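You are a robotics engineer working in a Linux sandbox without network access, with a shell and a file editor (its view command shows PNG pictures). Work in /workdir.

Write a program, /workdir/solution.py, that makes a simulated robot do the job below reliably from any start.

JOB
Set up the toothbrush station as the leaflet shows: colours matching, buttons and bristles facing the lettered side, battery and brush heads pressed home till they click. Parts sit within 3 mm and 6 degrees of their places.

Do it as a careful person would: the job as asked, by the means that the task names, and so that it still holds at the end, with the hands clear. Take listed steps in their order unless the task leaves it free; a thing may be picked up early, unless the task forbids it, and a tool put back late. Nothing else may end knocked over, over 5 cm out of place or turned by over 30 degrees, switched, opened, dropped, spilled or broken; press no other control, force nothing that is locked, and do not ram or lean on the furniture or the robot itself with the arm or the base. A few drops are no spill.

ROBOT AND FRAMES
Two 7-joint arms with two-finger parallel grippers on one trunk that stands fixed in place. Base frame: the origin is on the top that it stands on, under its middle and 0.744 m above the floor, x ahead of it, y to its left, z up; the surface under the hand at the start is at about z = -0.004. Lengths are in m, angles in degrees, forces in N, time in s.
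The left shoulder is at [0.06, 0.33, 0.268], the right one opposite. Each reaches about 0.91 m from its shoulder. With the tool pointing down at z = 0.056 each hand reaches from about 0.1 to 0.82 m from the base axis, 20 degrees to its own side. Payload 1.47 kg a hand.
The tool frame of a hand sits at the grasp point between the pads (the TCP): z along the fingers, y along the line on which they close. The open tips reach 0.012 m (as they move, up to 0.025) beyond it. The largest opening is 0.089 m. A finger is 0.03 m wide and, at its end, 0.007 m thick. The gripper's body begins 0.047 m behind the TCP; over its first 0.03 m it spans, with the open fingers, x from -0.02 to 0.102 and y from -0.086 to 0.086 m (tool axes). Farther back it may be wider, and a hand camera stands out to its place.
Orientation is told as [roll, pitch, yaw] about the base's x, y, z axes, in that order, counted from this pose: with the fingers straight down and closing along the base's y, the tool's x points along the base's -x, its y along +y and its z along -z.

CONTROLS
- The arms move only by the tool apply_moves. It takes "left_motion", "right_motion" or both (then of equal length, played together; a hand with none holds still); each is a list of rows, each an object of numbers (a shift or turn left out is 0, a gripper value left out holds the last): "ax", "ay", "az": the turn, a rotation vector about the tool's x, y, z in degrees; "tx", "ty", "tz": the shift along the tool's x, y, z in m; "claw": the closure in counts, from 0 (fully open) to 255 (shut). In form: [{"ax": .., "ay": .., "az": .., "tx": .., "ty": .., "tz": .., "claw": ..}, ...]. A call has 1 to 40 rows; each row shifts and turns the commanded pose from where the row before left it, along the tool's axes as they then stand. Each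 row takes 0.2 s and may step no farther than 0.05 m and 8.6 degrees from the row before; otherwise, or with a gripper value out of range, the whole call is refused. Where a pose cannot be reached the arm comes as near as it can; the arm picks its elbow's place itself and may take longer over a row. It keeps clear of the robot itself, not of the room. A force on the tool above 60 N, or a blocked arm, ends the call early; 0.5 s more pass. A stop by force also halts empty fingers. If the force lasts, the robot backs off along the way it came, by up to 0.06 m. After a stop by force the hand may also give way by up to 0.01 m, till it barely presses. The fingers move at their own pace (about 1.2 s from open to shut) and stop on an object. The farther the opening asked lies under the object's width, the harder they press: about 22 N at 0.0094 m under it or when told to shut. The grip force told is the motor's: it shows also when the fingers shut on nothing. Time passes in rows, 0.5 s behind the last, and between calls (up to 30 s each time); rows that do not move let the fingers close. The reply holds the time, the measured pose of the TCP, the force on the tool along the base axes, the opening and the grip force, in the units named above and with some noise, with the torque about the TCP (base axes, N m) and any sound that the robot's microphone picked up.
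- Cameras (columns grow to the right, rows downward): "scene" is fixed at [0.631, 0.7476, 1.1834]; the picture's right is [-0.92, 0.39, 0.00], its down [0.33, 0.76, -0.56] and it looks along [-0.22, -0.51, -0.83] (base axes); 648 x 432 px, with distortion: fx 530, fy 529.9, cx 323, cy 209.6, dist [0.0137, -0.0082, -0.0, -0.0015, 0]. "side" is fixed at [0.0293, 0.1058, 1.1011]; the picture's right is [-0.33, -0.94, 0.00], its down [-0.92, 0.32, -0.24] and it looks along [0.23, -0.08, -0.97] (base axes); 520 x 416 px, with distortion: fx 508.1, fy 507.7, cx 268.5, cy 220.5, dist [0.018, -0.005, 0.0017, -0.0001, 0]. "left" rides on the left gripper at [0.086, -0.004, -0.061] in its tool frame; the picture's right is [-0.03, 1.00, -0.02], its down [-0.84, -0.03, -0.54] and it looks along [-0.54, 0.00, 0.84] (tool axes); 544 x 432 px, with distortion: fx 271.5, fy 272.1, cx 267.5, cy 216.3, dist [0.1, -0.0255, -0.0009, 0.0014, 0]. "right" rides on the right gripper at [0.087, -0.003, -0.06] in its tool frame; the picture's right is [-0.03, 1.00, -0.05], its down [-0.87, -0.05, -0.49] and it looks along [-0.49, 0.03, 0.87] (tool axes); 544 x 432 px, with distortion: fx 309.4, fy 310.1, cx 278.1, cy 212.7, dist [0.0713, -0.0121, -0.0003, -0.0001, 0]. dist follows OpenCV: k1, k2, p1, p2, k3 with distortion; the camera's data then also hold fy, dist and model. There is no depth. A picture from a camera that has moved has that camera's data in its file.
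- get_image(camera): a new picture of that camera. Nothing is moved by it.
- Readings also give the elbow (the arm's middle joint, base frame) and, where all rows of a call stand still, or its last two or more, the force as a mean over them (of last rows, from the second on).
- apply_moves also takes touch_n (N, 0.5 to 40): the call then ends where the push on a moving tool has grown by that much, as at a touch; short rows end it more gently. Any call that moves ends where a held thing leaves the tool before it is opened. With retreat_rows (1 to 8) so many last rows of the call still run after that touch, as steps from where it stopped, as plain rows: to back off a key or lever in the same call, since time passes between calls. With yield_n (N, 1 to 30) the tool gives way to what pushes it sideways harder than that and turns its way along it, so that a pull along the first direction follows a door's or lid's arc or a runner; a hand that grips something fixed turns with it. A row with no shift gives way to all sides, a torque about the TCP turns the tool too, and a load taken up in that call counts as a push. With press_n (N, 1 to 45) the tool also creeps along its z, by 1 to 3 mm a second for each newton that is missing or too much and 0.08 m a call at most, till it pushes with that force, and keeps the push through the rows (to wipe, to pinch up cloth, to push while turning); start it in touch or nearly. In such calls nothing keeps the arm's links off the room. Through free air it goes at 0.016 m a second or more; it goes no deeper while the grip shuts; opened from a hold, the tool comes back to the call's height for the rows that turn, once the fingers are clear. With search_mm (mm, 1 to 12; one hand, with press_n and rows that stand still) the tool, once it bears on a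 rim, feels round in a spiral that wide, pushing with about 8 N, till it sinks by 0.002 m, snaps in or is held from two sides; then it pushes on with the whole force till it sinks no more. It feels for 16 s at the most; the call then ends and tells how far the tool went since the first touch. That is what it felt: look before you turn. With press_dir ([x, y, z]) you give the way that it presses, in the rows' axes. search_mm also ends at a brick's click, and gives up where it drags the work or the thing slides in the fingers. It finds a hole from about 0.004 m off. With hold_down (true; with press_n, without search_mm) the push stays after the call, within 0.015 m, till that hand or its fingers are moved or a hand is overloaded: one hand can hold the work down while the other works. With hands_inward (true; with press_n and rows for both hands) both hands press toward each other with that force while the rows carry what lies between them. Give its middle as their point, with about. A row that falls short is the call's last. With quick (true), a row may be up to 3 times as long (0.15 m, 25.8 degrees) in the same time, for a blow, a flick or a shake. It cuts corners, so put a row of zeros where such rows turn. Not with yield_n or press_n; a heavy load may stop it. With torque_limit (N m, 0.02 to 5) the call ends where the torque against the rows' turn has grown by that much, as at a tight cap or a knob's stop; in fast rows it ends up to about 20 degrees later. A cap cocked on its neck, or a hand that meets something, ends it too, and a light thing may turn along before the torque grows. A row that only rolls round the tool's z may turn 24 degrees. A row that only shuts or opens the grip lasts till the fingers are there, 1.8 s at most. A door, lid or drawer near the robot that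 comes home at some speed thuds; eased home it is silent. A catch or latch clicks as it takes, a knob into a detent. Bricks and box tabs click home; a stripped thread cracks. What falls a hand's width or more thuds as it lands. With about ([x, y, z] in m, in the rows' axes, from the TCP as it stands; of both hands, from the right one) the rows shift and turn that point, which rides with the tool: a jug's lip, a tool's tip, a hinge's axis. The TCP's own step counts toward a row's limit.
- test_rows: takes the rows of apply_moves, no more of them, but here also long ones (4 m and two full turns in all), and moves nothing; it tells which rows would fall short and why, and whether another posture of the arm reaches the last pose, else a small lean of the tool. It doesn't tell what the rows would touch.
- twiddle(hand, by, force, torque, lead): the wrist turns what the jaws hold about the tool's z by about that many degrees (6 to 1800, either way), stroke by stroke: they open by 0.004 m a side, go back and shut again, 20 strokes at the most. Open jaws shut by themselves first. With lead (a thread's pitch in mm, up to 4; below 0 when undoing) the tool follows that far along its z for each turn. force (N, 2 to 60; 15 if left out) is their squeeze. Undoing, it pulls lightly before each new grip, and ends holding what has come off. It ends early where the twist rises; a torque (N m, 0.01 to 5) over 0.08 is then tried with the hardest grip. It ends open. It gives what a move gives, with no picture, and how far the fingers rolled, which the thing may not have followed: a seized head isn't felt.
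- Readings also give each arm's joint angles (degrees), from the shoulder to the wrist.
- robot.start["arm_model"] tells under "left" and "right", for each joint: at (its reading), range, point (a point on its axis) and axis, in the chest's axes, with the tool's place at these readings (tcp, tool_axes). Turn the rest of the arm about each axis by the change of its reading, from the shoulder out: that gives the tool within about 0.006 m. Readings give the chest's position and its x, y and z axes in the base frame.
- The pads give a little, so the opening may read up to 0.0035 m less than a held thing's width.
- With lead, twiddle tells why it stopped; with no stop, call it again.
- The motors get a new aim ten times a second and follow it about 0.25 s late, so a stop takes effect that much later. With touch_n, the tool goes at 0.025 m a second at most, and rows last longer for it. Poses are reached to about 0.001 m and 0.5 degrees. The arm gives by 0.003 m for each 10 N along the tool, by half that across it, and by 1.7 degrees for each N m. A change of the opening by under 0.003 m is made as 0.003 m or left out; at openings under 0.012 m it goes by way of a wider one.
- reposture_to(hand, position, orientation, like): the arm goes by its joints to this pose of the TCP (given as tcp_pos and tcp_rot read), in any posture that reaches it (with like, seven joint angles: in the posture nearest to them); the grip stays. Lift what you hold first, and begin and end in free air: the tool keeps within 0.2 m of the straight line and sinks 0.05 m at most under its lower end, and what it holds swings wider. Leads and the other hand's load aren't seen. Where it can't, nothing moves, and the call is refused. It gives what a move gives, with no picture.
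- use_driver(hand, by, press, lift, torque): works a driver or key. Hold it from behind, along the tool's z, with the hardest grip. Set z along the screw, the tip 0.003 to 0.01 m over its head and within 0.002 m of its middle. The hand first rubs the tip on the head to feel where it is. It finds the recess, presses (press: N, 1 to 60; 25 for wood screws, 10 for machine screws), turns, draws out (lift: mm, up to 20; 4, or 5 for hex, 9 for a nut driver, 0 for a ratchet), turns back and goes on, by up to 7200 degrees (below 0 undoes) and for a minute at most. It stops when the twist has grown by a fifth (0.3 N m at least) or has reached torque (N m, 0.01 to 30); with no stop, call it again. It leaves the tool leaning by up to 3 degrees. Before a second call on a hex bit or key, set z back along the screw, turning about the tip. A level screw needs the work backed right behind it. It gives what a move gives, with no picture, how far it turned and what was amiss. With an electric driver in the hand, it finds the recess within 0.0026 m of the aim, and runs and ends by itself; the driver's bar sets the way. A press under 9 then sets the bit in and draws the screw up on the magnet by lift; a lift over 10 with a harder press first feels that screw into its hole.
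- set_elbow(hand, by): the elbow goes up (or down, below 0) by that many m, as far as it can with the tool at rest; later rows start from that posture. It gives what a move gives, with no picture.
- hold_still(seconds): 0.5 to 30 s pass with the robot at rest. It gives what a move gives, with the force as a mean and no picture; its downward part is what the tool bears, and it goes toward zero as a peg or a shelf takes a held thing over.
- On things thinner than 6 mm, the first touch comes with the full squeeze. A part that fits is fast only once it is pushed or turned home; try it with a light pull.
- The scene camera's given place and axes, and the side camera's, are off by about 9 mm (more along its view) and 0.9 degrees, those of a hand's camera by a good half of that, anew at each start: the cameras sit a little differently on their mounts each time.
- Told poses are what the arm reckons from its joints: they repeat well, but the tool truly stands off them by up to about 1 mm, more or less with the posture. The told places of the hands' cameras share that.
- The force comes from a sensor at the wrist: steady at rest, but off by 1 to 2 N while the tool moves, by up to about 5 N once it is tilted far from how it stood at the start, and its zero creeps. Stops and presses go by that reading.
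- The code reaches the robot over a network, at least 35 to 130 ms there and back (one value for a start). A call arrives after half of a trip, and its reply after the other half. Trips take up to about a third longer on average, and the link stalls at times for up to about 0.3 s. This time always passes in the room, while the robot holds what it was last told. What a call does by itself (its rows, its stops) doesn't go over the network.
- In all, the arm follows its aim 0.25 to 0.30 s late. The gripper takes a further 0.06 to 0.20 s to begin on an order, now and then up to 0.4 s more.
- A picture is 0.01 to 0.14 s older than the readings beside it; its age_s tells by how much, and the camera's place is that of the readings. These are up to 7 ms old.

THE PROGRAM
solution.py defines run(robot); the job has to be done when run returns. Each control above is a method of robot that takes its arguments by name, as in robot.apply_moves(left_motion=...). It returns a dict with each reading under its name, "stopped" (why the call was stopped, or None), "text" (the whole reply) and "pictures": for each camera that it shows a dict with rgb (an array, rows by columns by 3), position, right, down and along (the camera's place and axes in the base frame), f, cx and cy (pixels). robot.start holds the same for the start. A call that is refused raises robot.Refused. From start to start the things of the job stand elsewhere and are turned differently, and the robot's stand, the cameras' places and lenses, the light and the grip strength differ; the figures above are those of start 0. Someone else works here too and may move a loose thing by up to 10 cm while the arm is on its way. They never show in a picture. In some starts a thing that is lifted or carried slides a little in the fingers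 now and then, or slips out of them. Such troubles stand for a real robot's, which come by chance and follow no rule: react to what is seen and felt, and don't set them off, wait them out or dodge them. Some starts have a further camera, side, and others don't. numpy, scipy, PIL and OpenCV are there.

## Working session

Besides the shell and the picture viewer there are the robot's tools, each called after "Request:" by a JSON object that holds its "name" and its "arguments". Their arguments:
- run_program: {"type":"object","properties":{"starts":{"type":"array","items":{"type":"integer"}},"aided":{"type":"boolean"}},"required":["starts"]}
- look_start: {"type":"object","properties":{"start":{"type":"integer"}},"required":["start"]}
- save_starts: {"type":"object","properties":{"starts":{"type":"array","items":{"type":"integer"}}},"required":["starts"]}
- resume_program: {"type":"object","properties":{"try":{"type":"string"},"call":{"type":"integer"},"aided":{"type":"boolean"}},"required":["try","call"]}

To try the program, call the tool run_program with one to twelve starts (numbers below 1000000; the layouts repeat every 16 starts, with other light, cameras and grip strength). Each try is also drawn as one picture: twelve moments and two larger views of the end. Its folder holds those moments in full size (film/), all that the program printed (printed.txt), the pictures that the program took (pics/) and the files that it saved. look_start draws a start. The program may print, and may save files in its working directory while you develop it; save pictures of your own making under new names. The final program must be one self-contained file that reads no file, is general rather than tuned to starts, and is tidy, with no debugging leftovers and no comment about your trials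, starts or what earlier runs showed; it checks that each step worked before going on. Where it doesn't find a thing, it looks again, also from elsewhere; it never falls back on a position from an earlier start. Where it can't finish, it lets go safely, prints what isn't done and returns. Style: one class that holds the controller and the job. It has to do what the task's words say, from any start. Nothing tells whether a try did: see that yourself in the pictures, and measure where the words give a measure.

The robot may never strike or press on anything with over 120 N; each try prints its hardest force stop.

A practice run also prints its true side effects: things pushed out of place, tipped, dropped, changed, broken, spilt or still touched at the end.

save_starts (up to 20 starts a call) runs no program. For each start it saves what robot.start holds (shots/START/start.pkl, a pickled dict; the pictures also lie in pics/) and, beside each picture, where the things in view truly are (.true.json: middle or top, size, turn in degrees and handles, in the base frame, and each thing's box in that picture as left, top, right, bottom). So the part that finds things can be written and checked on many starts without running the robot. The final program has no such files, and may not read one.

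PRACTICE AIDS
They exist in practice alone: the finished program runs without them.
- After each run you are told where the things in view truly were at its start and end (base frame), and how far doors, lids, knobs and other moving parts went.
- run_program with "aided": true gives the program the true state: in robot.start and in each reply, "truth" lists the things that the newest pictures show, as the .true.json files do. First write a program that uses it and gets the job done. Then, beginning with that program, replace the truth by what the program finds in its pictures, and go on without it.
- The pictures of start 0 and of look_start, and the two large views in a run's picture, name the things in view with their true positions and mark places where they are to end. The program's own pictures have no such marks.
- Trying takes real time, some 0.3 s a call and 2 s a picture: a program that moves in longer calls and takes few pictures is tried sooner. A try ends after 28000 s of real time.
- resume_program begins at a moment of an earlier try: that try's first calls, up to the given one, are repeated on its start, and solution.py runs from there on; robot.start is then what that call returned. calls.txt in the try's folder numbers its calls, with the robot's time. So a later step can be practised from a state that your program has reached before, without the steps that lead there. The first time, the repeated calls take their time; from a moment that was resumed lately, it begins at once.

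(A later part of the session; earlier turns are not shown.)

```bash
cd /workdir && cat src/e_arm.py src/g_seeing.py
```

```text
# ---------------------------------------------------------------- hand and arm

WIDEST = 0.0887
PAD = 0.016  # half the width of a finger
GIVE = 0.0003  # how far the arm yields to a newton, at least
FIRM = 48  # the hardest press, in newtons
# Where a part is tried that meets a rim: along and across the fingers, in mm.
PECKS = (((0, 0), (-1.3, 0), (1.3, 0), (0, -1.2), (0, 1.2)),
         ((0, 0), (-1.2, -1.1), (1.2, 1.1), (-1.2, 1.1), (1.2, -1.1), (-2.6, 0), (2.6, 0)),
         ((0, 0),))


def tip_reach(opening):
    """How far the fingertips reach beyond the TCP; they swing on 55 mm links."""
    return 0.0252 - 0.055 + np.sqrt(0.055 ** 2 - (opening / 2 - 0.009) ** 2)


def hand_solids(opening):
    """The fingers and the body of a hand, in its tool frame."""
    g, t = opening / 2 / MM, tip_reach(opening) / MM
    fingers = [block(UNSEEN, (-x, x), (s * (g + near), s * (g + far)), (t - back, t - front))
               for x, near, far, front, back in ((16, 0, 7, 0, 42), (9, 0, 14, 10, 50),
                                                 (15, 0, 19, 39, 62), (8, 15, 33, 50, 72),
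                                                 (8, 30, 50, 60, 92)) for s in (-1, 1)]
    body = [block(UNSEEN, (-27, 27), (-52, 52), (-110, -46)),
            block(UNSEEN, (-59, -25), (-17, 17), (-120, -81)),
            block(UNSEEN, (68, 114), (-19, 19), (-100, -56)),
            block(UNSEEN, (30, 80), (-12, 12), (-125, -88)),
            block(UNSEEN, (-44, 44), (-50, 50), (-290, -85))]
    return fingers, body


def hand_balls(opening):
    """Balls that fill a hand: their middles, their radii and which belong to the fingers."""
    fingers, body = hand_solids(opening)
    rows = []
    for solid in fingers + body:
        radius = solid.half.min() if solid is body[-1] else min(solid.half.min(), 0.013)
        axes = [np.linspace(-h, h, int(np.ceil(1.15 * h / radius)) + 1) for h in solid.half - radius]
        rows += [(*(solid.at + middle), radius, any(solid is f for f in fingers))
                 for middle in itertools.product(*axes)]
    rows = np.array(rows)
    return rows[:, :3], rows[:, 3], rows[:, 4] > 0


def make_arm(start, hand):
    model = start["arm_model"][hand]
    chest = shift(*start["chest position"])
    chest[:3, :3] = np.transpose(start["chest axes"])
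    tool = shift(*model["tcp"])
    tool[:3, :3] = np.transpose(model["tool_axes"])
    return Record(side=SIDES[hand], at=np.array(model["at"]), range=np.array(model["range"]),
                  points=apply(chest, model["point"]), tool=chest @ tool,
                  axes=unit(np.array(model["axis"]) @ chest[:3, :3].T))


def arm_frames(arm, joints):
    """The joints' axes and points and the tool's pose, for rows of joint angles."""
    frame = np.tile(np.eye(4), (len(joints), 1, 1))
    axes, points = [], []
    for axis, point, angles in zip(arm.axes, arm.points, np.radians(joints - arm.at).T):
        axes.append(frame[:, :3, :3] @ axis)
        points.append(frame[:, :3, :3] @ point + frame[:, :3, 3])
        step = np.tile(np.eye(4), (len(joints), 1, 1))
        step[:, :3, :3] = Rotation.from_rotvec(np.outer(angles, axis)).as_matrix()
        step[:, :3, 3] = point - step[:, :3, :3] @ point
        frame = frame @ step
    return np.stack(axes, 1), np.stack(points, 1), frame @ arm.tool


def postures(arm, poses):
    """Joint angles with the elbow on top for tool poses, the joints' points and the misses."""
    bearing = heading((poses[:, :3, 3] - 0.25 * poses[:, :3, 2] - arm.points[0]).T)
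    joints = np.tile([0.0, -30, 0, 120, 0, 80, 0], (len(poses), 1))
    joints[:, 0] = -arm.side * bearing
    joints[:, 6] = arm.side * wrap(heading(poses[:, :3, 1].T) + 90 - bearing)
    for index in range(20):
        axes, points, tools = arm_frames(arm, joints)
        turns = Rotation.from_matrix(poses[:, :3, :3] @ tools[:, :3, :3].transpose(0, 2, 1))
        error = np.hstack([poses[:, :3, 3] - tools[:, :3, 3], 0.3 * turns.as_rotvec()])
        rates = np.dstack([np.cross(axes, tools[:, None, :3, 3] - points), 0.3 * axes])
        if index == 10:
            joints[:, 6] = wrap(joints[:, 6])
        wish = joints * [1, 1, 0, 1, 1, 1, 1]
        wish[:, 6] = wish[:, 6].clip(*(arm.range[6] + [10, -10]))
        pull = np.where(wish != joints, 0.05 * (index >= 10), 0.0)
        pull[:, 2] = 2e-4
        step = np.linalg.solve(rates @ rates.transpose(0, 2, 1) + (pull + 3e-4)[..., None] * np.eye(7),
                               rates @ error[..., None] + (pull * np.radians(wish - joints))[..., None])
        joints += np.degrees(step[..., 0] / np.maximum(1, np.abs(step).max(1) / 0.45))
    return joints, points, np.linalg.norm(error, axis=1)


def shortfall(gaps_left, wished):
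    """The cost of a gap: none from the wished size on, and forbidding where there is none."""
    return 4 * np.clip(1 - gaps_left / wished, 0, None) ** 2 + 20 * (gaps_left < 0)


def room_left(room, points, radii):
    return room.tree.query(points, distance_upper_bound=0.12)[0].clip(max=0.12) - radii


def hand_cost(room, poses, opening, finger_gap=0.008):
    """How tight it is for a hand at each of some poses."""
    middles, radii, is_finger = hand_balls(opening)
    points = middles @ poses[:, :3, :3].transpose(0, 2, 1) + poses[:, None, :3, 3]
    free = room_left(room, points, radii)
    above = np.minimum(free, points[..., 2] - radii - room.level)
    return shortfall(free[:, is_finger].min(1), finger_gap) + shortfall(above[:, ~is_finger].min(1), 0.03)


def arm_cost(room, arm, poses):
    """How awkward each of some poses is for the arm, and the wrist's roll there."""
    joints, points, miss = postures(arm, poses)
    forearm = np.stack([points[:, 3] + t * (points[:, 4] - points[:, 3]) for t in (0, 0.5, 0.75, 1)], 1)
    free = np.minimum(room_left(room, forearm, 0.052), forearm[..., 2] - 0.06 - room.level).min(1)
    spare = np.minimum(joints - arm.range[:, 0], arm.range[:, 1] - joints).min(1)
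    bent = np.minimum(joints[:, 5] - 2, 160 - joints[:, 5])
    cost = (shortfall(free, 0.035) + shortfall(spare - 2, 20) / 2 + shortfall(bent, 25) / 2
            + shortfall(joints[:, 3] - 12, 30) + (joints[:, 2] / 40) ** 2 + (joints[:, 4] / 70) ** 2
            + 30 * (miss > 0.006))
    return cost, joints[:, 6]


def work_cost(room, arm, poses, opening):
    """The cost of working at each of some poses, with the way up from there, and the wrist's roll."""
    poses = np.array(poses)
    above = raised(poses, 0.04)
    away = np.array([gate(pose, pose[2, 3] + 0.08) for pose in above])
    cost, roll = arm_cost(room, arm, poses)
    tightness = np.max([hand_cost(room, p, opening) for p in (poses, above, away)], axis=0)
    return tightness + np.maximum(cost, arm_cost(room, arm, away)[0]), roll


def points_down(tool):
    """Tells whether a pose of the tool will do to put something down."""
    return lean(tool) > 117 and abs(tool[2, 1]) < 0.2


def gate(pose, height, pull=0.0):
    """The pose from which a hand comes down: higher, drawn back and nearer the table's middle."""
    rise = max(0.0, height - pose[2, 3])
    across = pull * unit(np.array([0.38, 0.6 * pose[1, 3]]) - pose[:2, 3])
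    return shift(*(across - pose[:2, 2] * min(rise, 0.1)), rise) @ pose


def swing(arm, first, last, spin):
    """Poses that lead round the shoulder from one pose to another, turning by about spin."""
    yaw = heading(last[:3, 1]) - heading(first[:3, 1])
    yaw = spin + wrap(yaw - spin)
    tilt = untwist(inverse(first) @ turn("z", -yaw) @ last)
    start, end = (np.array([np.hypot(*p[:2]), heading(p), p[2]])
                  for p in (first[:3, 3] - arm.points[0], last[:3, 3] - arm.points[0]))
    length = np.linalg.norm((end - start) * [1, np.radians(max(start[0], end[0])), 1])
    count = int(max(length / 0.044, np.hypot(yaw, np.degrees(np.linalg.norm(tilt[3:]))) / 7.9)) + 1
    poses = []
    for t in np.arange(1, count + 1) / count:
        radius, bearing, z = start + t * (end - start)
        poses.append(placed(turn("z", t * yaw) @ first @ twist(t * tilt),
                            arm.points[0] + around(np.radians(bearing), radius, z)))
    return poses


def rows_through(poses):
    steps = [untwist(inverse(first) @ second) for first, second in zip(poses, poses[1:])]
    return [dict(zip(("tx", "ty", "tz", "ax", "ay", "az"), map(float, (*s[:3], *np.degrees(s[3:])))))
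            for s in steps]


def grasps(thing, scale, hold, dip):
    """Ways to take a thing where it is, with the fingertips at this height on it.

    If it lies, they dip so far under its axis.
    """
    pose = placed(squared(thing.pose), thing.pose[:3, 3])
    points, spot = apply(pose, thing.skin * scale), apply(pose, UP * hold * scale)
    floor = points[:, 2].min()
    if lean(pose) < 45 or lean(pose) > 135:
        yaws = heading(pose[:3, 1]) + np.array(thing.spins)
    else:
        spot[2] = max(floor + 0.003, spot[2] - dip)
        yaws = heading(pose[:3, 2]) + np.array(SQUARE if thing.spins == SQUARE else (0, 180))
    for yaw in yaws:
        local = apply(inverse(shift(*spot) @ turn("z", yaw)), points)
        width = np.ptp(local[(np.abs(local[:, 0]) < PAD) & (local[:, 2] > -0.003), 1])
        for pitch in (0, -15, 15, -30, 30, -40, 42) if width < WIDEST - 0.009 else ():
            tool = tool_pose(spot, yaw, pitch)
            slope = tool[2, 0]
            lack = floor + 0.0015 + PAD * abs(slope) - spot[2]
            aside = np.clip(lack / max(abs(slope), 0.01), 0, 0.009) * np.sign(pitch * 1.0)
            tool = thing.pose @ inverse(pose) @ raised(tool @ shift(x=aside), max(0, lack - aside * slope))
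            yield Record(tool=tool @ shift(z=-tip_reach(width)), width=width, pitch=pitch,
                         spin=wrap(yaw - heading(pose[:3, 1])), hold=hold)


    # ------------------------------------------------------------ seeing

    def viewing(self, point, far, yaw, tilt):
        """The pose of the tool whose camera sees a point from so far, tilted off the vertical."""
        pose = tool_pose((0, 0, 0), yaw, 28 - tilt)
        sight = self.hand.mount[:3, 3] + far * turn("y", -28)[:3, 2]
        return placed(pose, point - apply(pose, sight))

    def look_at(self, point, far, yaw, tilt, thing=None):
        """A view of a point from as near to the wanted place as there is room for."""
        self.grip(WIDEST)
        options = np.array(list(itertools.product(
            far + np.array([0, 0.06, 0.13, 0.22]), yaw + np.arange(-180, 180, 20),
            {tilt, max(tilt - 15, 0), max(tilt - 30, 0), tilt + 15})))
        poses = np.array([self.viewing(point, *option) for option in options])
        room = self.room()
        cost = (np.sum(((options - (far, yaw, tilt)) / (0.12, 60, 22)) ** 2, 1) + self.reach_cost(poses)
                + hand_cost(room, poses, WIDEST, 0.045) + arm_cost(room, self.hand.arm, poses)[0])
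        if thing:
            eyes = (poses @ self.hand.mount)[:, None, :3, 3]
            rays = point + unit(eyes - point) * np.arange(0.03, 0.2, 0.01)[:, None]
            hiding = self.room(thing, self.base, self.things[thing.carrier])
            cost += 3 * ramp(room_left(hiding, rays, 0).min(1), 0.018, 0.006)
        self.travel(poses[cost.argmin()])
        return self.look()

    def uncovered(self, view, thing, pose=None):
        """A view without the other parts: all of them, or those that may hide a part at a pose."""
        clear, eye = view.clear.copy(), view.pose[:2, 3]
        for other in self.others(thing, self.base):
            if pose is None or thing is self.base or (
                    other.name != thing.carrier
                    and np.hypot(*other.pose[:2, 3] - eye) < np.hypot(*pose[:2, 3] - eye) - 0.005):
                blank(view, clear, self.cloud(other)[other.skin[:, 2] >= other.done * other.entry], 2)
        if self.load and self.load.thing is not thing:
            blank(view, clear, apply(view.tool @ self.load.pose, self.load.thing.skin * self.scale), 3)
        return altered(view, clear=clear)

    def company(self, thing, pose):
        """The solids that are joined to a thing at this pose, in its frame."""
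        if thing is self.base:
            return []
        solids = [altered(solid, at=solid.at + other.seat) for other in self.parts
                  if other.done and other.carrier == thing.name for solid in other.solids]
        if self.on_seat(thing, pose) and apart(pose, self.seat_of(thing, pose))[0] < 0.005:
            solids += [altered(solid, at=solid.at - thing.seat, backdrop=True)
                       for solid in self.things[thing.carrier].solids]
        return solids

    def fit(self, views, thing, pose, spread, pivot=None, yaw=0.0):
        """Fits a thing to what the others leave in sight; the spread's axes are turned by yaw."""
        frame, solids = turn("z", yaw), thing.solids + self.company(thing, pose)
        turned = [altered(self.uncovered(view, thing, pose), pose=inverse(frame) @ view.pose)
                  for view in views]
        pivot = thing.skin.mean(0) * self.scale if pivot is None else pivot
        fit = fit_pose(turned, solids, inverse(frame) @ pose, self.scale, spread, pivot)
        keep_fit(self, views, thing, solids, pose, frame @ fit.pose, fit)
        return altered(fit, pose=frame @ fit.pose)

    def overview(self, offset):
        """Views of the whole table, from places that are shifted by an offset."""
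        views = []
        for name in sorted(SIDES, key=lambda name: name != self.hand.name):
            self.use(name)
            self.grip(WIDEST)
            side = SIDES[name]
            for x, y in ((0.24, 0.47), (0.5, 0.45), (0.5, 0.16), (0.21, 0.16)):
                point = np.array([x + abs(offset) / 2, (y + offset) * side, 0])
                self.travel(self.viewing(point, 0.47, -90 * side, 0))
                views.append(self.look())
        return views

    def base_views(self, sights):
        """Views of the base by both hands; a sight is a point on it, a distance, a yaw and a tilt."""
        views = []
        for name in sorted(SIDES, key=lambda name: name != self.hand.name):
            self.use(name)
            for point, far, yaw, tilt in sights:
                point = apply(self.base.pose, np.array(point) * MM)
                views.append(self.look_at(point, far, yaw * SIDES[name], tilt))
        return views

    def calibrate_on(self, views, reaches):
        """Finds the base's pose, the kit's size, the table's height and the cameras' true mounts."""
        result = calibrate([self.uncovered(view, self.base) for view in views],
                           self.base.pose, self.scale,
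                           {name: hand.correction for name, hand in self.hands.items()}, reaches)
        note("calibration", result.pose[:3, 3], heading(result.pose[:3, 0]).round(1), round(result.scale, 4), round(result.quality, 2), [(untwist(c) * [1e3, 1e3, 1e3, 57.3, 57.3, 57.3]).round(1) for c in result.corrections.values()])
        if result.quality < 0.45:
            raise RuntimeError("the station base is not seen clearly")
        self.base.pose, self.scale, self.level = result.pose, result.scale, result.pose[2, 3]
        for name, correction in result.corrections.items():
            self.hands[name].correction = correction
        for view in views:
            view.pose = view.told @ result.corrections[view.hand]

    def get_ready(self, offset):
        """Surveys the table and calibrates, first from afar and then from near by."""
        for self.hand in self.hands.values():
            self.go(gate(self.hand.aim, 0.4))
            if not self.reposture(self.parking(self.hand)):
                self.park()
        views = self.overview(offset)
        self.base.pose = find_base(views, self.level)
        if self.base.pose is None:
            raise RuntimeError("the station base is not in sight")
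        over = self.base_views([((0, 0, 0), 0.385, -100, 28), ((0, 0, 0), 0.345, -180, 8),
                                ((0, 0, 0), 0.385, -260, 28)])
        self.calibrate_on(views + over, (16, 12, 6, 3))
        self.map_clutter(views + over)
        for thing in sorted(self.parts, key=lambda thing: thing.least):
            thing.pose = self.search(thing, views + over, True)
        self.map_clutter(views + over)
        points = sorted([(-95, 10, 35), (-30, 0, 35), (35, 10, 35)], key=lambda p: -apply(self.base.pose, p)[1])
        near = self.base_views([(points[0], 0.16, -110, 35), (points[1], 0.2, -180, 20),
                                (points[2], 0.16, -250, 35)])
        self.calibrate_on(over + near, (5, 3, 2, 2))
        self.ready = True
        keep_map(self)

    def refit(self, views, thing, spread, starts=()):
        """Corrects the pose of the base or of a seated part, and of all that it carries."""
        fit = max((self.fit(views, thing, pose, spread) for pose in (thing.pose, *starts)
                   if pose is not None), key=lambda fit: fit.quality)
        if fit.quality > 0.25:
            change = fit.pose @ inverse(thing.pose)
            for other in self.things.values():
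                if other.done and thing.name in (other.name, other.carrier, self.things[other.carrier].carrier):
                    other.pose = change @ other.pose

    def search(self, thing, views, region):
        """The pose of the best sighting of a part in a region, on the table or the station, or None."""
        taken = [self.trunk[self.trunk[:, 2] < 0.02], *map(self.cloud, self.others(thing, self.base))]
        margin = 0.45 * np.ptp(thing.skin[:, :2], axis=0).min()
        region = region & (gaps(self.heights < 0.02) < 0.02) & ~footprint(np.vstack(taken), margin)
        station = gaps(footprint(self.cloud(self.base), 0.004))
        places = [(views, region & (station > 0), lift) for lift in thing.lifts]
        if self.ready and (region & (station == 0)).any():
            bare = [self.uncovered(view, thing) for view in views]
            places += [(bare, region & (station < 0.03), lift) for lift in LEDGES]
        best, most = None, thing.least
        for seen, area, lift in places:
            for rotation in thing.rests:
                for fit in sightings(seen, thing, self.scale, area, self.level + lift * MM * self.scale, rotation):
                    merit = fit.quality + fit.vote - 0.04 * (lean(rotation) > 45) - 0.05 * (lift in LEDGES)
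                    if merit > most:
                        best, most = fit.pose, merit
                if most > thing.least + 0.3 and thing.spins != SQUARE:
                    break
            if most > thing.least + 0.2:
                break
        note("search", thing.name, [v.index for v in views], round(most, 2), show(best))
        return best

    def map_clutter(self, views):
        """Maps what else stands on the table, from views of all of it."""
        robot = footprint(self.trunk[self.trunk[:, 2] < 0.02], 0.05)
        kit = footprint(np.vstack([self.cloud(thing) for thing in self.others()]), 0.012)
        self.heights = clutter(views, self.level, robot | kit)
        keep_map(self)

    def close_views(self, thing, farther=0.0):
        """Two near views of a part, from its front if it has one."""
        middle = apply(thing.pose, thing.skin.mean(0) * self.scale)
        far = 0.15 + 0.55 * thing.skin[:, 2].max() + farther
        yaw = heading(-self.hand.aim[:3, 0])
        if len(thing.twins) == 1 and lean(thing.pose) < 45:
            yaws = heading(thing.pose[:3, 1]) + np.array([-35, 35])
        elif thing.mark and thing.mark[2][2] and lean(thing.pose) > 45:
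            yaws = heading(thing.pose[:3, 2]) + np.array([0, 180])
        else:
            yaws = [yaw, yaw - 60 * np.sign(self.read("joint angles")[6]) * self.hand.arm.side]
        return [self.look_at(middle, far, wanted, 35, thing)
                for wanted in sorted(yaws, key=lambda wanted: abs(wrap(wanted - yaw)))]

    def check_neighbours(self, views, thing):
        """Searches anew for other loose parts that some views do not show where they were."""
        for other in self.others(thing):
            if not other.done and apart(other.pose, thing.pose)[0] < 0.2:
                fit = self.fit(views, other, other.pose, (2, 2, 0, 0, 0, 0))
                if fit.share > 0.8 and fit.quality < 0.25:
                    found = self.search(other, views, footprint(self.cloud(other), 0.15))
                    other.pose = other.pose if found is None else found

    def close_in(self, thing):
        """Finds a loose part from near by; where it has been moved, first from farther off."""
        farther = 0.0
        for index in range(7):
            if abs(thing.pose[1, 3]) > 0.1:
                self.use("left" if thing.pose[1, 3] > 0 else "right")
            before, views = self.cloud(thing), self.close_views(thing, farther)
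            found = self.search(thing, views, footprint(before, 0.15 + farther / 2))
            if found is None:
                farther += 0.1
                if farther > 0.25:
                    break
                continue
            turned = len(thing.twins) == 1 and lean(found) < 45 and apart(thing.pose, found)[1] > 30
            thing.pose = found
            if not farther and (index > 2 or not turned) and np.hypot(*(self.cloud(thing) - before).mean(0)[:2]) < 0.03:
                self.check_neighbours(views, thing)
                return True
            farther = 0.0
        return False

    def locate(self, thing, offset=0.0):
        """Finds a loose part near where it was, or else anywhere on the table."""
        if thing.pose is not None and self.close_in(thing):
            return
        views = self.overview(offset)
        self.refit(views, self.base, (6, 6, 0, 0, 0, 3), [find_base(views, self.level)])
        thing.pose = self.search(thing, views, ~footprint(np.reshape(thing.missed, (-1, 3)), 0.03))
        if thing.pose is not None:
            self.map_clutter(views)
            if self.close_in(thing):
                return
            thing.missed.append(self.cloud(thing).mean(0))
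        thing.pose = None
        raise RuntimeError(f"the {thing.name} is not in sight")
```

```bash
cd /workdir && cat src/c_vision.py src/d_search.py; cat dev/hooks.py dev/s.sh dev/l.sh dev/job.py dev/ed.py dev/resume.py
```

```text
# ---------------------------------------------------------------- pictures

def camera_pose(picture):
    pose = shift(*picture["position"])
    axes = np.array([picture["right"], picture["down"], picture["along"]], float).T
    pose[:3, :3] = Rotation.from_matrix(axes).as_matrix()
    return pose


def make_view(picture, hand):
    """A picture freed of lens distortion and colour cast, with its camera."""
    rgb = np.asarray(picture["rgb"], np.float32)
    lens = np.array([[picture["f"], 0, picture["cx"]],
                     [0, picture.get("fy", picture["f"]), picture["cy"]], [0, 0, 1]], float)
    maps = cv2.initUndistortRectifyMap(lens, np.array(picture.get("dist", np.zeros(5)), float),
                                       None, lens, rgb.shape[1::-1], cv2.CV_32FC1)
    image = cv2.GaussianBlur(cv2.remap(rgb, *maps, cv2.INTER_CUBIC), (0, 0), 0.6).clip(0, 255)
    frame = cv2.remap(np.ones(rgb.shape[:2], np.uint8), *maps, cv2.INTER_NEAREST)
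    frame = cv2.erode(frame, np.ones((7, 7), np.uint8), borderValue=0)
    pixels = cv2.blur(rgb, (5, 5))[::5, ::5].reshape(-1, 3) + 1
    greys = pixels[(pixels.min(1) > 0.6 * pixels.max(1)) & (pixels.max(1) > 40)]
    if len(greys) > 100:
        image /= np.median(greys / greys.mean(1, keepdims=True), axis=0)
    told = camera_pose(picture)
    return Record(hand=hand, image=image, lens=lens, told=told, pose=told, frame=frame,
                  clear=frame, maps={})


def project(view, points):
    """Pixels and depths of points of the base frame."""
    q = (points - view.pose[:3, 3]) @ view.pose[:3, :3] @ view.lens.T
    return q[..., :2] / np.maximum(q[..., 2:], 1e-3), q[..., 2]


def sample(image, pixels):
    pixels = np.atleast_3d(pixels.T).T.astype(np.float32)
    return cv2.remap(image, pixels[..., 0], pixels[..., 1], cv2.INTER_LINEAR)


def blank(view, mask, points, margin):
    """Clears in a mask what the hull of some points covers."""
    pixels, depths = project(view, points)
    pixels = pixels[depths > 0.01]
    if len(pixels) > 2:
        hull = cv2.convexHull(np.round(pixels).astype(np.int32))
        cv2.fillConvexPoly(mask, hull, 0)
        cv2.polylines(mask, [hull], True, 0, 2 * margin + 1)


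def ramp(values, low, high):
    return np.clip((values - low) / (high - low), 0, 1)


def colour_map(view, colour):
    """How much each pixel is of a colour; for "light" and "dark" only differences count."""
    if colour not in view.maps:
        view.maps[colour] = colour_amounts(view, colour).astype(np.float32)
    return view.maps[colour]


def colour_amounts(view, colour):
    if colour in TINTS:
        tint = view.image @ np.float32(TINTS[colour])
        return ramp(tint - cv2.GaussianBlur(tint, (0, 0), 6).clip(0), 0.25, 1)
    hue, saturation, value = cv2.split(cv2.cvtColor(view.image, cv2.COLOR_RGB2HSV))
    saturation *= value / (value + 8)
    if colour in HUES:
        middle, width, vivid = HUES[colour]
        return ramp(np.abs(wrap(hue - middle)), width + 8, width) * ramp(saturation, vivid / 2, vivid)
    if colour == "white":
        return ramp(saturation, 0.34, 0.2)
    if colour == "black":
        darker = cv2.morphologyEx(colour_map(view, "dark"), cv2.MORPH_TOPHAT, np.ones((75, 75)))
        return (ramp(darker, 0.3, 1.3) * colour_map(view, "white") + colour_map(view, "dim")) / 2
    if colour == "pale":
        lighter = cv2.morphologyEx(colour_map(view, "light"), cv2.MORPH_TOPHAT, np.ones((31, 31)))
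        return ramp(lighter, 0.7, 4) * colour_map(view, "white")
    if colour in ("table", "dim"):
        return plain_grey(view)[colour == "dim"]
    if colour == "light":
        return 4 * np.log(view.image[..., 1:].mean(2) + 10)
    return -4 * np.log(value + 10)


def plain_grey(view):
    """The table, which is large, smooth and colourless, and the other greys that are no lighter."""
    shade = cv2.GaussianBlur(colour_map(view, "dark"), (0, 0), 0.9)
    edges = cv2.morphologyEx(shade, cv2.MORPH_GRADIENT, np.ones((3, 3)))
    grey = (colour_map(view, "white") > 0.5) & (view.clear > 0)
    smooth = ndimage.binary_erosion(grey & (edges < max(0.25, 3 * np.median(edges))), iterations=2)
    labels, _ = ndimage.label(smooth)
    sizes = np.bincount(labels.ravel(), smooth.ravel())
    shades = np.bincount(labels.ravel(), (shade * smooth).ravel()) / np.maximum(sizes, 1)
    usual = shades[sizes.argmax()]
    table = ((sizes > 0.04 * smooth.size) & (shades > usual - 1.2))[labels]
    table = ndimage.binary_dilation(table, iterations=4)
    return table, ndimage.binary_opening(grey & ~table & (shade > usual - 0.3), iterations=3)


# ---------------------------------------------------------------- fitting outlines

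def border_profiles(view, solids, pose, scale, reach):
    """Looks for colour borders across a thing's expected outline, up to reach (m) to each side."""
    eye = apply(inverse(pose), view.pose[:3, 3]) / scale
    pixel = np.linalg.norm(eye) / view.lens[0, 0]
    points, normals, colours = outline(solids, eye, max(1.2 * MM, 2.5 * pixel))
    points, normals = apply(pose, points * scale), normals @ pose[:3, :3].T
    pixels, depths = project(view, points)
    seen = (depths > 0.02) & (sample(view.clear, pixels)[0] > 0) if len(points) else depths > 0
    if seen.sum() < 6:
        return None
    share = seen.mean()
    points, normals, colours, pixels, depths = (
        a[seen] for a in (points, normals, colours, pixels, depths))
    across = normals @ view.pose[:3, :2]
    gain = view.lens[0, 0] / depths / np.linalg.norm(across, axis=1)
    half = int(np.clip(2 * reach * np.median(gain), 6, 60)) + 4
    lines = pixels[:, None] + unit(across)[:, None] * (np.arange(-half, half + 1) / 2)[:, None]
    rgb = sample(view.image, lines)
    step = np.linalg.norm(rgb[:, :-6] - rgb[:, 6:], axis=2)
    contrast = step / (0.3 * (rgb[:, 3:-3].mean(2) + 10))
    for colour in set(colours) - {"any"}:
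        amount = sample(colour_map(view, colour), lines[colours == colour])
        fall = 1.3 * (amount[:, :-6] - amount[:, 6:])
        contrast[colours == colour] = np.abs(fall) if colour == "dark" else fall
    contrast = (contrast.clip(0, 1) * sample(view.clear, lines)[:, 3:-3])[:, 1:-1]
    slope = np.linalg.norm(rgb[:, 4:-2] - rgb[:, 2:-4], axis=2) + 1e-6
    before, here, after = slope[:, :-2], slope[:, 1:-1], slope[:, 2:]
    peak = (here >= before) & (here > after)
    strength = peak * contrast * (here / ndimage.maximum_filter1d(here, 7, axis=1)) ** 2
    fine = peak * (before - after) / np.minimum(before - 2 * here + after, -1e-6) / 2
    offsets = (np.arange(4 - half, half - 3) + fine) / 2
    return Record(view=view, points=points, pull=normals * gain[:, None], contrast=contrast,
                  strength=strength, offsets=offsets, share=share)


def motion_rows(profile, pivot):
    """How each outline point moves across its border (pixels) with a shift and a turn."""
    return np.hstack([profile.pull, np.cross(profile.points - pivot, profile.pull)])


def nearest_borders(profile, expected, window):
    weights = profile.strength * np.exp(-0.5 * ((profile.offsets - expected[:, None]) / window) ** 2)
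    best = np.arange(len(weights)), weights.argmax(1)
    return profile.offsets[best], weights[best]


def best_guess(profiles, rows, spread):
    """The best of many trial steps, judged by the contrast along the outline."""
    random = np.random.default_rng(0)
    best = np.zeros(len(spread))
    for width in (1.0, 0.3):
        trials = best + width * spread * random.normal(size=(400, len(spread)))
        trials[0] = best
        score = 0.0
        for profile, row in zip(profiles, rows):
            table = np.pad(profile.contrast, ((0, 0), (1, 1)))
            index = np.rint(2 * row @ trials.T).astype(int) + table.shape[1] // 2
            score = score + np.take_along_axis(table, index.clip(0, table.shape[1] - 1), 1).sum(0)
        doubt = np.sum((trials / np.maximum(spread, 1e-9)) ** 2, 1)
        best = trials[np.argmax(score * (1 - 0.004 * doubt))]
    return best


def settle(profiles, rows, spread, step, drift, windows):
    """Least squares onto the nearest borders; drift is how far the fit has left its prior."""
    stiffness = 3.0 / np.maximum(spread, 1e-9) ** 2
    matrix = np.vstack(rows)
    for window in windows:
        found = [nearest_borders(p, row @ step, window) for p, row in zip(profiles, rows)]
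        offsets, weights = (np.concatenate(column) for column in zip(*found))
        weighted = matrix.T * weights / window ** 2
        step = np.linalg.solve(weighted @ matrix + np.diag(stiffness),
                               weighted @ offsets - stiffness * drift)
    return step


def fit_pose(views, solids, pose, scale, spread, pivot=(0, 0, 0), rounds=3):
    """Fits a thing's pose to views. Spread is the doubt along and about the base axes, in mm and
    degrees. The result's quality is the part of the outline that lies on a border."""
    spread = np.r_[np.array(spread[:3]) * MM, np.radians(spread[3:])]
    drift = np.zeros(6)
    for index in range(rounds):
        reach = 2.5 * (spread[:3].max() + 0.02 * spread[3:].max()) if index == 0 else 2 * MM
        profiles = [p for p in (border_profiles(v, solids, pose, scale, reach) for v in views) if p]
        if not profiles:
            return Record(pose=pose, quality=0.0, share=0.0)
        centre = apply(pose, pivot)
        rows = [motion_rows(p, centre) for p in profiles]
        step = best_guess(profiles, rows, spread) if index == 0 else np.zeros(6)
        step = settle(profiles, rows, spread, step, drift, (2.0, 1.4, 1.0, 0.8, 0.8))
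        drift += step
        pose = shift(*centre) @ twist(step) @ shift(*-centre) @ pose
    weights = np.concatenate([nearest_borders(p, r @ step, 1.0)[1] for p, r in zip(profiles, rows)])
    return Record(pose=pose, quality=weights.mean(), share=sum(p.share for p in profiles))


def calibrate(views, pose, scale, corrections, reaches):
    """Fits the station base's pose and size together with the errors of both camera mounts."""
    mount = [5 * MM, 5 * MM, 12 * MM] + [np.radians(0.6)] * 3
    spread = np.array([0.01, 0.01, 0.01, 0, 0, 0.05, 0.04] + mount + mount)
    drift = np.zeros(len(spread))
    corrections = dict(corrections)
    for reach in reaches:
        windows = np.maximum(reach * np.array([0.55, 0.45, 0.35, 0.27]), 1.5)
        for view in views:
            view.pose = view.told @ corrections[view.hand]
        profiles = [p for p in (border_profiles(v, BASE, pose, scale, reach * MM) for v in views) if p]
        rows = []
        for profile in profiles:
            camera = profile.view.pose
            own = -motion_rows(profile, camera[:3, 3]) @ np.kron(np.eye(2), camera[:3, :3])
            growth = np.sum(profile.pull * (profile.points - pose[:3, 3]), 1, keepdims=True)
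            rows.append(np.hstack([motion_rows(profile, pose[:3, 3]), growth]
                                  + [own * (profile.view.hand == hand) for hand in SIDES]))
        step = settle(profiles, rows, spread, np.zeros(len(spread)), drift, windows)
        drift += step
        pose = placed(twist(step) @ pose, pose[:3, 3] + step[:3])
        scale *= 1 + step[6]
        for hand, own in zip(SIDES, (step[7:13], step[13:])):
            corrections[hand] = corrections[hand] @ twist(own)
    weights = np.concatenate([nearest_borders(p, r @ step, 1.5)[1] for p, r in zip(profiles, rows)])
    return Record(pose=pose, scale=scale, corrections=corrections, quality=weights.mean())


# ---------------------------------------------------------------- finding things

CELL = 0.0025
CORNER = np.array([0.0, -0.7])
GROUND = CORNER + CELL * np.stack(np.meshgrid(np.arange(340), np.arange(560)), -1)


def sweep(views, colour, z):
    """A colour's amount in each view over the ground grid on the level z, and where it is seen."""
    grid = np.array([[CELL, 0, CORNER[0]], [0, CELL, CORNER[1]], [0, 0, z], [0, 0, 1]])
    size, flags = GROUND.shape[1::-1], cv2.INTER_LINEAR | cv2.WARP_INVERSE_MAP
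    for view in views:
        warp = view.lens @ inverse(view.pose)[:3] @ grid
        ahead = GROUND @ view.pose[:2, 2] + (z * UP - view.pose[:3, 3]) @ view.pose[:3, 2] > 0.03
        seen = (cv2.warpPerspective(view.clear, warp, size, flags=flags) * ahead).astype(np.float32)
        yield cv2.warpPerspective(colour_map(view, colour), warp, size, flags=flags) * seen, seen


def footprint(points, margin):
    """The cells of the ground grid that lie within a margin of points."""
    cells = np.rint((points[:, :2] - CORNER) / CELL).astype(int)
    cells = cells[((cells >= 0) & (cells < GROUND.shape[1::-1])).all(1)]
    mask = np.zeros(GROUND.shape[:2], bool)
    mask[cells[:, 1], cells[:, 0]] = True
    return gaps(mask) <= margin


def gaps(mask):
    """For each cell of the ground grid, the distance to the nearest cell of a mask."""
    return cv2.distanceTransform((~mask).astype(np.uint8), cv2.DIST_L2, 5) * CELL


def spots(views, colour, size, region, z, count):
    """The places where the views agree best on a blob of this colour and size, with their votes."""
    total, weight = 0.0, 0.7
    for amount, seen in sweep(views, colour, z):
        inner, outer = (cv2.blur(amount, (width, width)) / (cv2.blur(seen, (width, width)) + 1e-3)
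                        for width in (int(0.8 * size / CELL) | 1, int(3 * size / CELL) | 1))
        total, weight = total + np.sqrt(np.clip(inner - outer, 0, 1)) * seen, weight + seen
    votes = cv2.GaussianBlur(total / weight, (0, 0), 0.2 * size / CELL)
    peaks = (votes == ndimage.maximum_filter(votes, 9)) & (votes > 0.12) & region
    return sorted(zip(GROUND[peaks], votes[peaks]), key=lambda spot: -spot[1])[:count]


def in_sight(view, points):
    pixels, depths = project(view, points)
    return (depths > 0.02) & (sample(view.clear, pixels)[0] > 0)


def best_views(views, point, count):
    """The nearest views that show a point."""
    showing = [view for view in views if in_sight(view, point[None])[0]]
    return sorted(showing, key=lambda view: np.linalg.norm(view.pose[:3, 3] - point))[:count]


def mark_evidence(views, thing, pose, scale):
    """Above zero where a thing's mark shows at this pose, below zero where it is missed."""
    if thing.mark is None:
        return 0.0
    colour, points, normal = thing.mark
    total = 0.0
    for view, spin in itertools.product(views, {0, 180} & set(thing.twins)):
        face = pose @ turn("z", spin)
        places = apply(face, points * scale)
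        facing = unit(view.pose[:3, 3] - places[0]) @ face[:3, :3] @ normal
        if facing > 0.2 and in_sight(view, places).all():
            amounts = sample(colour_map(view, colour), project(view, places)[0])
            total += facing * (np.percentile(amounts, 92 if colour in TINTS else 40) - 0.25)
    return total / max(len(views), 1)


def right_way_up(views, thing, pose, scale):
    """Of a pose and its upside-down twin, the one at which the thing's mark shows."""
    if thing.mark is None or len(thing.twins) == 1 or (lean(pose) < 45 and not thing.mark[2][2]):
        return pose
    twin = pose @ shift(z=thing.skin[:, 2].max() * scale) @ turn("x", 180)
    return max(pose, twin, key=lambda trial: mark_evidence(views, thing, trial, scale))


def sightings(views, thing, scale, region, level, rotation):
    """Fits of a thing that rests, tipped so and turned any way, on a level within a region."""
    rest = resting(thing, rotation, scale, (0, 0, level))
    yaws = range(0, 360 // (len(thing.twins) if abs(rotation[2, 2]) > 0.5 else 1), 30)
    for colour, point in thing.beacons[:1] if lean(rotation) < 45 else thing.beacons:
        pivot = point * scale
        beacon = apply(rest, pivot)
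        size = 7 * MM if colour in TINTS else np.ptp(thing.skin[:, :2], axis=0).mean() * scale
        spread = np.array([2 + 100 * size, 2 + 100 * size, 0, 0, 0, 12 * (len(yaws) > 1)])
        for spot, vote in spots(views, colour, size, region, beacon[2], 4 if colour in HUES else 7):
            near = best_views(views, np.r_[spot, beacon[2]], 5)
            trials = [fit_pose(near[:3], thing.solids,
                               shift(*spot) @ turn("z", yaw) @ shift(*-beacon[:2]) @ rest,
                               scale, spread, pivot, rounds=1) for yaw in yaws]
            best = max(trials, key=lambda fit: fit.quality + mark_evidence(near, thing, fit.pose, scale))
            fit = fit_pose(near, thing.solids, best.pose, scale, spread / 2, pivot)
            if lean(rotation) > 45:
                aslant = fit_pose(near, thing.solids, fit.pose, scale, (2, 2, 4, 7, 7, 3), pivot)
                fit = aslant if aslant.quality > fit.quality + 0.12 else fit
            yield altered(fit, pose=right_way_up(views, thing, fit.pose, scale), vote=vote)


def find_base(views, level):
    """A rough pose of the station base, from its row of coloured sockets."""
    best, least = None, 0.03
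    for (first, _), (middle, _), (last, _) in itertools.product(
            *(spots(views, colour, 0.04, True, level + 0.035, 8) for colour in SOCKETS)):
        error = (np.linalg.norm(middle - (first + last) / 2)
                 + abs(np.linalg.norm(last - first) - 0.115))
        if error < least:
            least = error
            best = (shift(*(first + middle + last) / 3, level) @ turn("z", heading(last - first))
                    @ shift(*-np.array(SOCKETS["pink"]) * MM))
    return best


def clutter(views, level, known):
    """Heights that are enough for all else on the table, outside the known cells.

    What is narrow is taken to be flat, what is bulky to be tall, and paper to lean back.
    """
    table, dim, white = (amount / (seen + 0.3) for amount, seen in (
        np.sum(list(sweep(views, colour, level)), axis=0) for colour in ("table", "dim", "white")))
    labels, _ = ndimage.label((table + 0.45 * dim > 0.22) | known)
    covered = labels != np.bincount(labels[labels > 0]).argmax()
    covered &= ~known
    bulky = covered & (gaps(gaps(~covered) > 0.04) < 0.065)
    paper = cv2.blur(white * bulky, (15, 15)) > 0.6 * cv2.blur(bulky * 1.0, (15, 15))
    tall = np.where(paper, np.minimum(0.03 + 2.5 * gaps(~bulky), 0.29), 0.29)
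    return np.where(bulky, tall, 0.012 * covered)




# ---- development hooks
import pickle as _pickle, time as _time, traceback as _tb
np.set_printoptions(precision=4, suppress=True, linewidth=220)
_LOG = open("log.txt", "w"); _D = dict(views=[], fits=[], maps=[]); _S = Record(t=0, n=0, truth={}, last=None, t0=_time.time())
def note(*a):
    print(f"[{_S.n} {_S.t:.0f}]", *a, file=_LOG, flush=True)
def where():
    import sys
    return ">".join(f.name for f in _tb.extract_tb(sys.exc_info()[2]))
def show(p):
    return None if p is None else f"{p[:3, 3].round(4)} yaw {heading(p[:3, 0]):.1f} lean {lean(p):.1f}"
def keep_view(job, view):
    view.index = len(_D["views"])
    p = dict(_S.last["pictures"][view.hand]); p["rgb"] = cv2.imencode(".png", np.asarray(p["rgb"], np.uint8))[1]
    _D["views"].append(dict(picture=p, hand=view.hand, pose=view.pose, tool=view.tool, width=job.opening(), call=_S.n, truth=_S.last.get("truth"), clear=np.packbits(view.clear > 0)))
    for x in _S.last.get("truth") or []:
        old = _S.truth.setdefault(x["name"], [])
        if not any(np.abs(np.array(x["centre"]) - o["centre"]).max() < 0.0015 and abs(wrap(x["yaw"] - o["yaw"])) < 2 for o in old[-8 if "head" in x["name"] or "bin" in x["name"] else -1:]):
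            old.append(x); note("   truth", x["name"], x["centre"], x["yaw"], x["tilt"])
def keep_fit(job, views, thing, solids, before, after, fit):
    _D["fits"].append(dict(views=[v.index for v in views], name=thing.name, solids=[vars(s) for s in solids], before=before, pose=after, quality=fit.quality, scale=job.scale))
    d = untwist(inverse(before) @ after)
    note("  fit", len(_D["fits"]) - 1, thing.name, [v.index for v in views], f"q {fit.quality:.2f} sh {fit.share:.2f}", "d", ((after - before)[:3, 3] * 1000).round(1), np.degrees(d[3:]).round(1), show(after))
def keep_map(job):
    _D["maps"].append(dict(heights=job.heights.astype(np.float16), level=job.level, scale=job.scale, call=_S.n, done=[k for k, t in job.things.items() if t.done], poses={k: t.pose for k, t in job.things.items()}, corrections={k: h.correction for k, h in job.hands.items()}))
def keep_state(job):
    import zlib
    _D.setdefault("states", {})[_S.n] = zlib.compress(_pickle.dumps(dict(
        job={k: v for k, v in vars(job).items() if k in ("scale", "level", "trouble", "ready", "upset", "out_of_reach")}, heights=job.heights.astype(np.float16),
        hand=job.hand.name, dropped=job.dropped and job.dropped.name, load=job.load and dict(vars(job.load), thing=job.load.thing.name), hands=job.hands,
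        things={k: {a: getattr(t, a) for a in ("pose", "done", "clicked", "missed") if hasattr(t, a)} for k, t in job.things.items()},
        reading={k: v for k, v in job.reading.items() if k not in ("pictures", "truth")})))
    note("STATE")
def load_state(job, blob):
    import zlib
    s = _pickle.loads(zlib.decompress(blob)); vars(job).update(s["job"]); job.heights = s["heights"].astype(float); job.hands = s["hands"]; job.hand = job.hands[s["hand"]]
    job.dropped = s["dropped"] and job.things[s["dropped"]]; job.load = s["load"] and Record(**dict(s["load"], thing=job.things[s["load"]["thing"]])); job.reading = s["reading"]
    for k, t in s["things"].items(): vars(job.things[k]).update(t)
_RESUME = None
class _Spy:
    def __init__(s, r): s.r = r; s.start = r.start; s.Refused = r.Refused
    def __getattr__(s, name):
        def call(**k):
            _S.n += 1
            try: o = getattr(s.r, name)(**k)
            except s.r.Refused as e:
                note("REFUSED", name, e); raise
            _S.last = o; _S.t = o.get("time", _S.t)
            if name == "test_rows":
                if "short" in o["text"]: note("   test", o["text"][:200])
            elif name != "get_image":
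                h = k.get("hand") or ("left" if "left_motion" in k else "right")
                extra = {a: b for a, b in o.items() if not a.startswith(("left", "right", "chest", "stopped in")) and a not in ("text", "time", "truth", "pictures", "arm_model") and b}
                note("    .", name[:5], h[0], len(k.get(h + "_motion", [])), {a: b for a, b in k.items() if a in ("touch_n", "press_n", "search_mm", "yield_n")} or "", o[h + "_tcp_pos"], o[h + "_tcp_rot"], "F", o[h + "_wrist_force"], "w", o[h + "_gripper_width"], "q", np.round(o[h + "_joint angles"]).astype(int), str(extra).replace("the force on the tool changed by as much as was asked; the commanded pose now lies on the row's line, as far along as the tool got", "TOUCH").replace("; the commanded pose is now the measured one", ";=")[:400] if extra else "")
            return o
        return call
def run(robot):
    spy = _Spy(robot)
    if _RESUME:
        spy.start, blob, _S.n = _pickle.loads(_RESUME)
    job = StationSetup(spy)
    if _RESUME: load_state(job, blob)
    try: job.run()
    except Exception:
        note("CRASH", _tb.format_exc()); raise
    finally:
        note("END real", round(_time.time() - _S.t0), "cpu", round(_time.process_time()), "undone", [t.name for t in job.parts if not t.done])
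        _pickle.dump(_D, open("data.pkl", "wb"))
#!/bin/bash
# condensed log of runs
for r in "$@"; do for d in /workdir/runs/$r; do echo "== $(basename $d)"; grep -E "${P:-GAP|PRESS|CHECK|TROUBLE|END|CRASH|Error|REFUSED|thud}" $d/log.txt | sed -E "s/^\[([0-9]+) [0-9]+\]/\1/; s/ +/ /g; s/\[ /[/g; s/ handle's head/-head/; s/persist>move_on>//; s/\. apply.*heard/heard/" | cut -c1-130 | tr '\n' '|'; echo; done; done
#!/bin/bash
# dev/l.sh RUN from to [grep -E pattern]
awk -F'[][ ]' -v a=$2 -v b=$3 '$2>=a && $2<=b' /workdir/runs/$1/log.txt | grep -v "travel" | grep -E "${4:-.}" | sed -E 's/ q \[[^]]*\]//; s/ +/ /g' | cut -c1-${W:-170}
from t17 import *
import core
core.note=lambda *a:print(*a);core.show=lambda p:None if p is None else f"{p[:3, 3].round(4)} yaw {heading(p[:3, 0]):.1f} lean {lean(p):.1f}"
core.keep_fit=core.keep_map=core.keep_view=lambda *a:None
class Fake:
    Refused=KeyError
    def __init__(s,n): s.start=pickle.load(open(f'/workdir/shots/{n%16}/start.pkl','rb'))
    def test_rows(s,**k): return dict(text='ok')
def job(run,k=0):
    D=data(run);m=D['maps'][k];J=StationSetup(Fake(int(run.split('start')[1])))
    J.heights=m['heights'].astype(float);J.level=m['level'];J.scale=m['scale']
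    for n,p in m['poses'].items(): J.things[n].pose=p
    for n,c in m['corrections'].items(): J.hands[n].correction=c
    for n in m.get('done',[]): J.things[n].done=True
    return J,D
def sub(path,*pairs):
    p='/workdir/'+path;s=open(p).read()
    for a,b in zip(pairs[::2],pairs[1::2]):
        assert s.count(a)==1,(s.count(a),a)
        s=s.replace(a,b)
    open(p,'w').write(s)
def between(path,start,end,new):
    p='/workdir/'+path;s=open(p).read()
    a=s.index(start);b=s.index(end,a+1)
    open(p,'w').write(s[:a]+new+s[b:])
# python dev/resume.py RUN CALL : dev build that goes on from a saved state
import sys,pickle,subprocess
run,call=sys.argv[1],int(sys.argv[2]);subprocess.run(['python','/workdir/dev/build.py'])
D=pickle.load(open(f'/workdir/runs/{run}/data.pkl','rb'));s=pickle.load(open('/workdir/shots/0/start.pkl','rb'))
for p in s['pictures'].values(): p.pop('rgb')
open('/workdir/solution.py','a').write('_RESUME = %r\n'%pickle.dumps((s,D['states'][call],call)))
```

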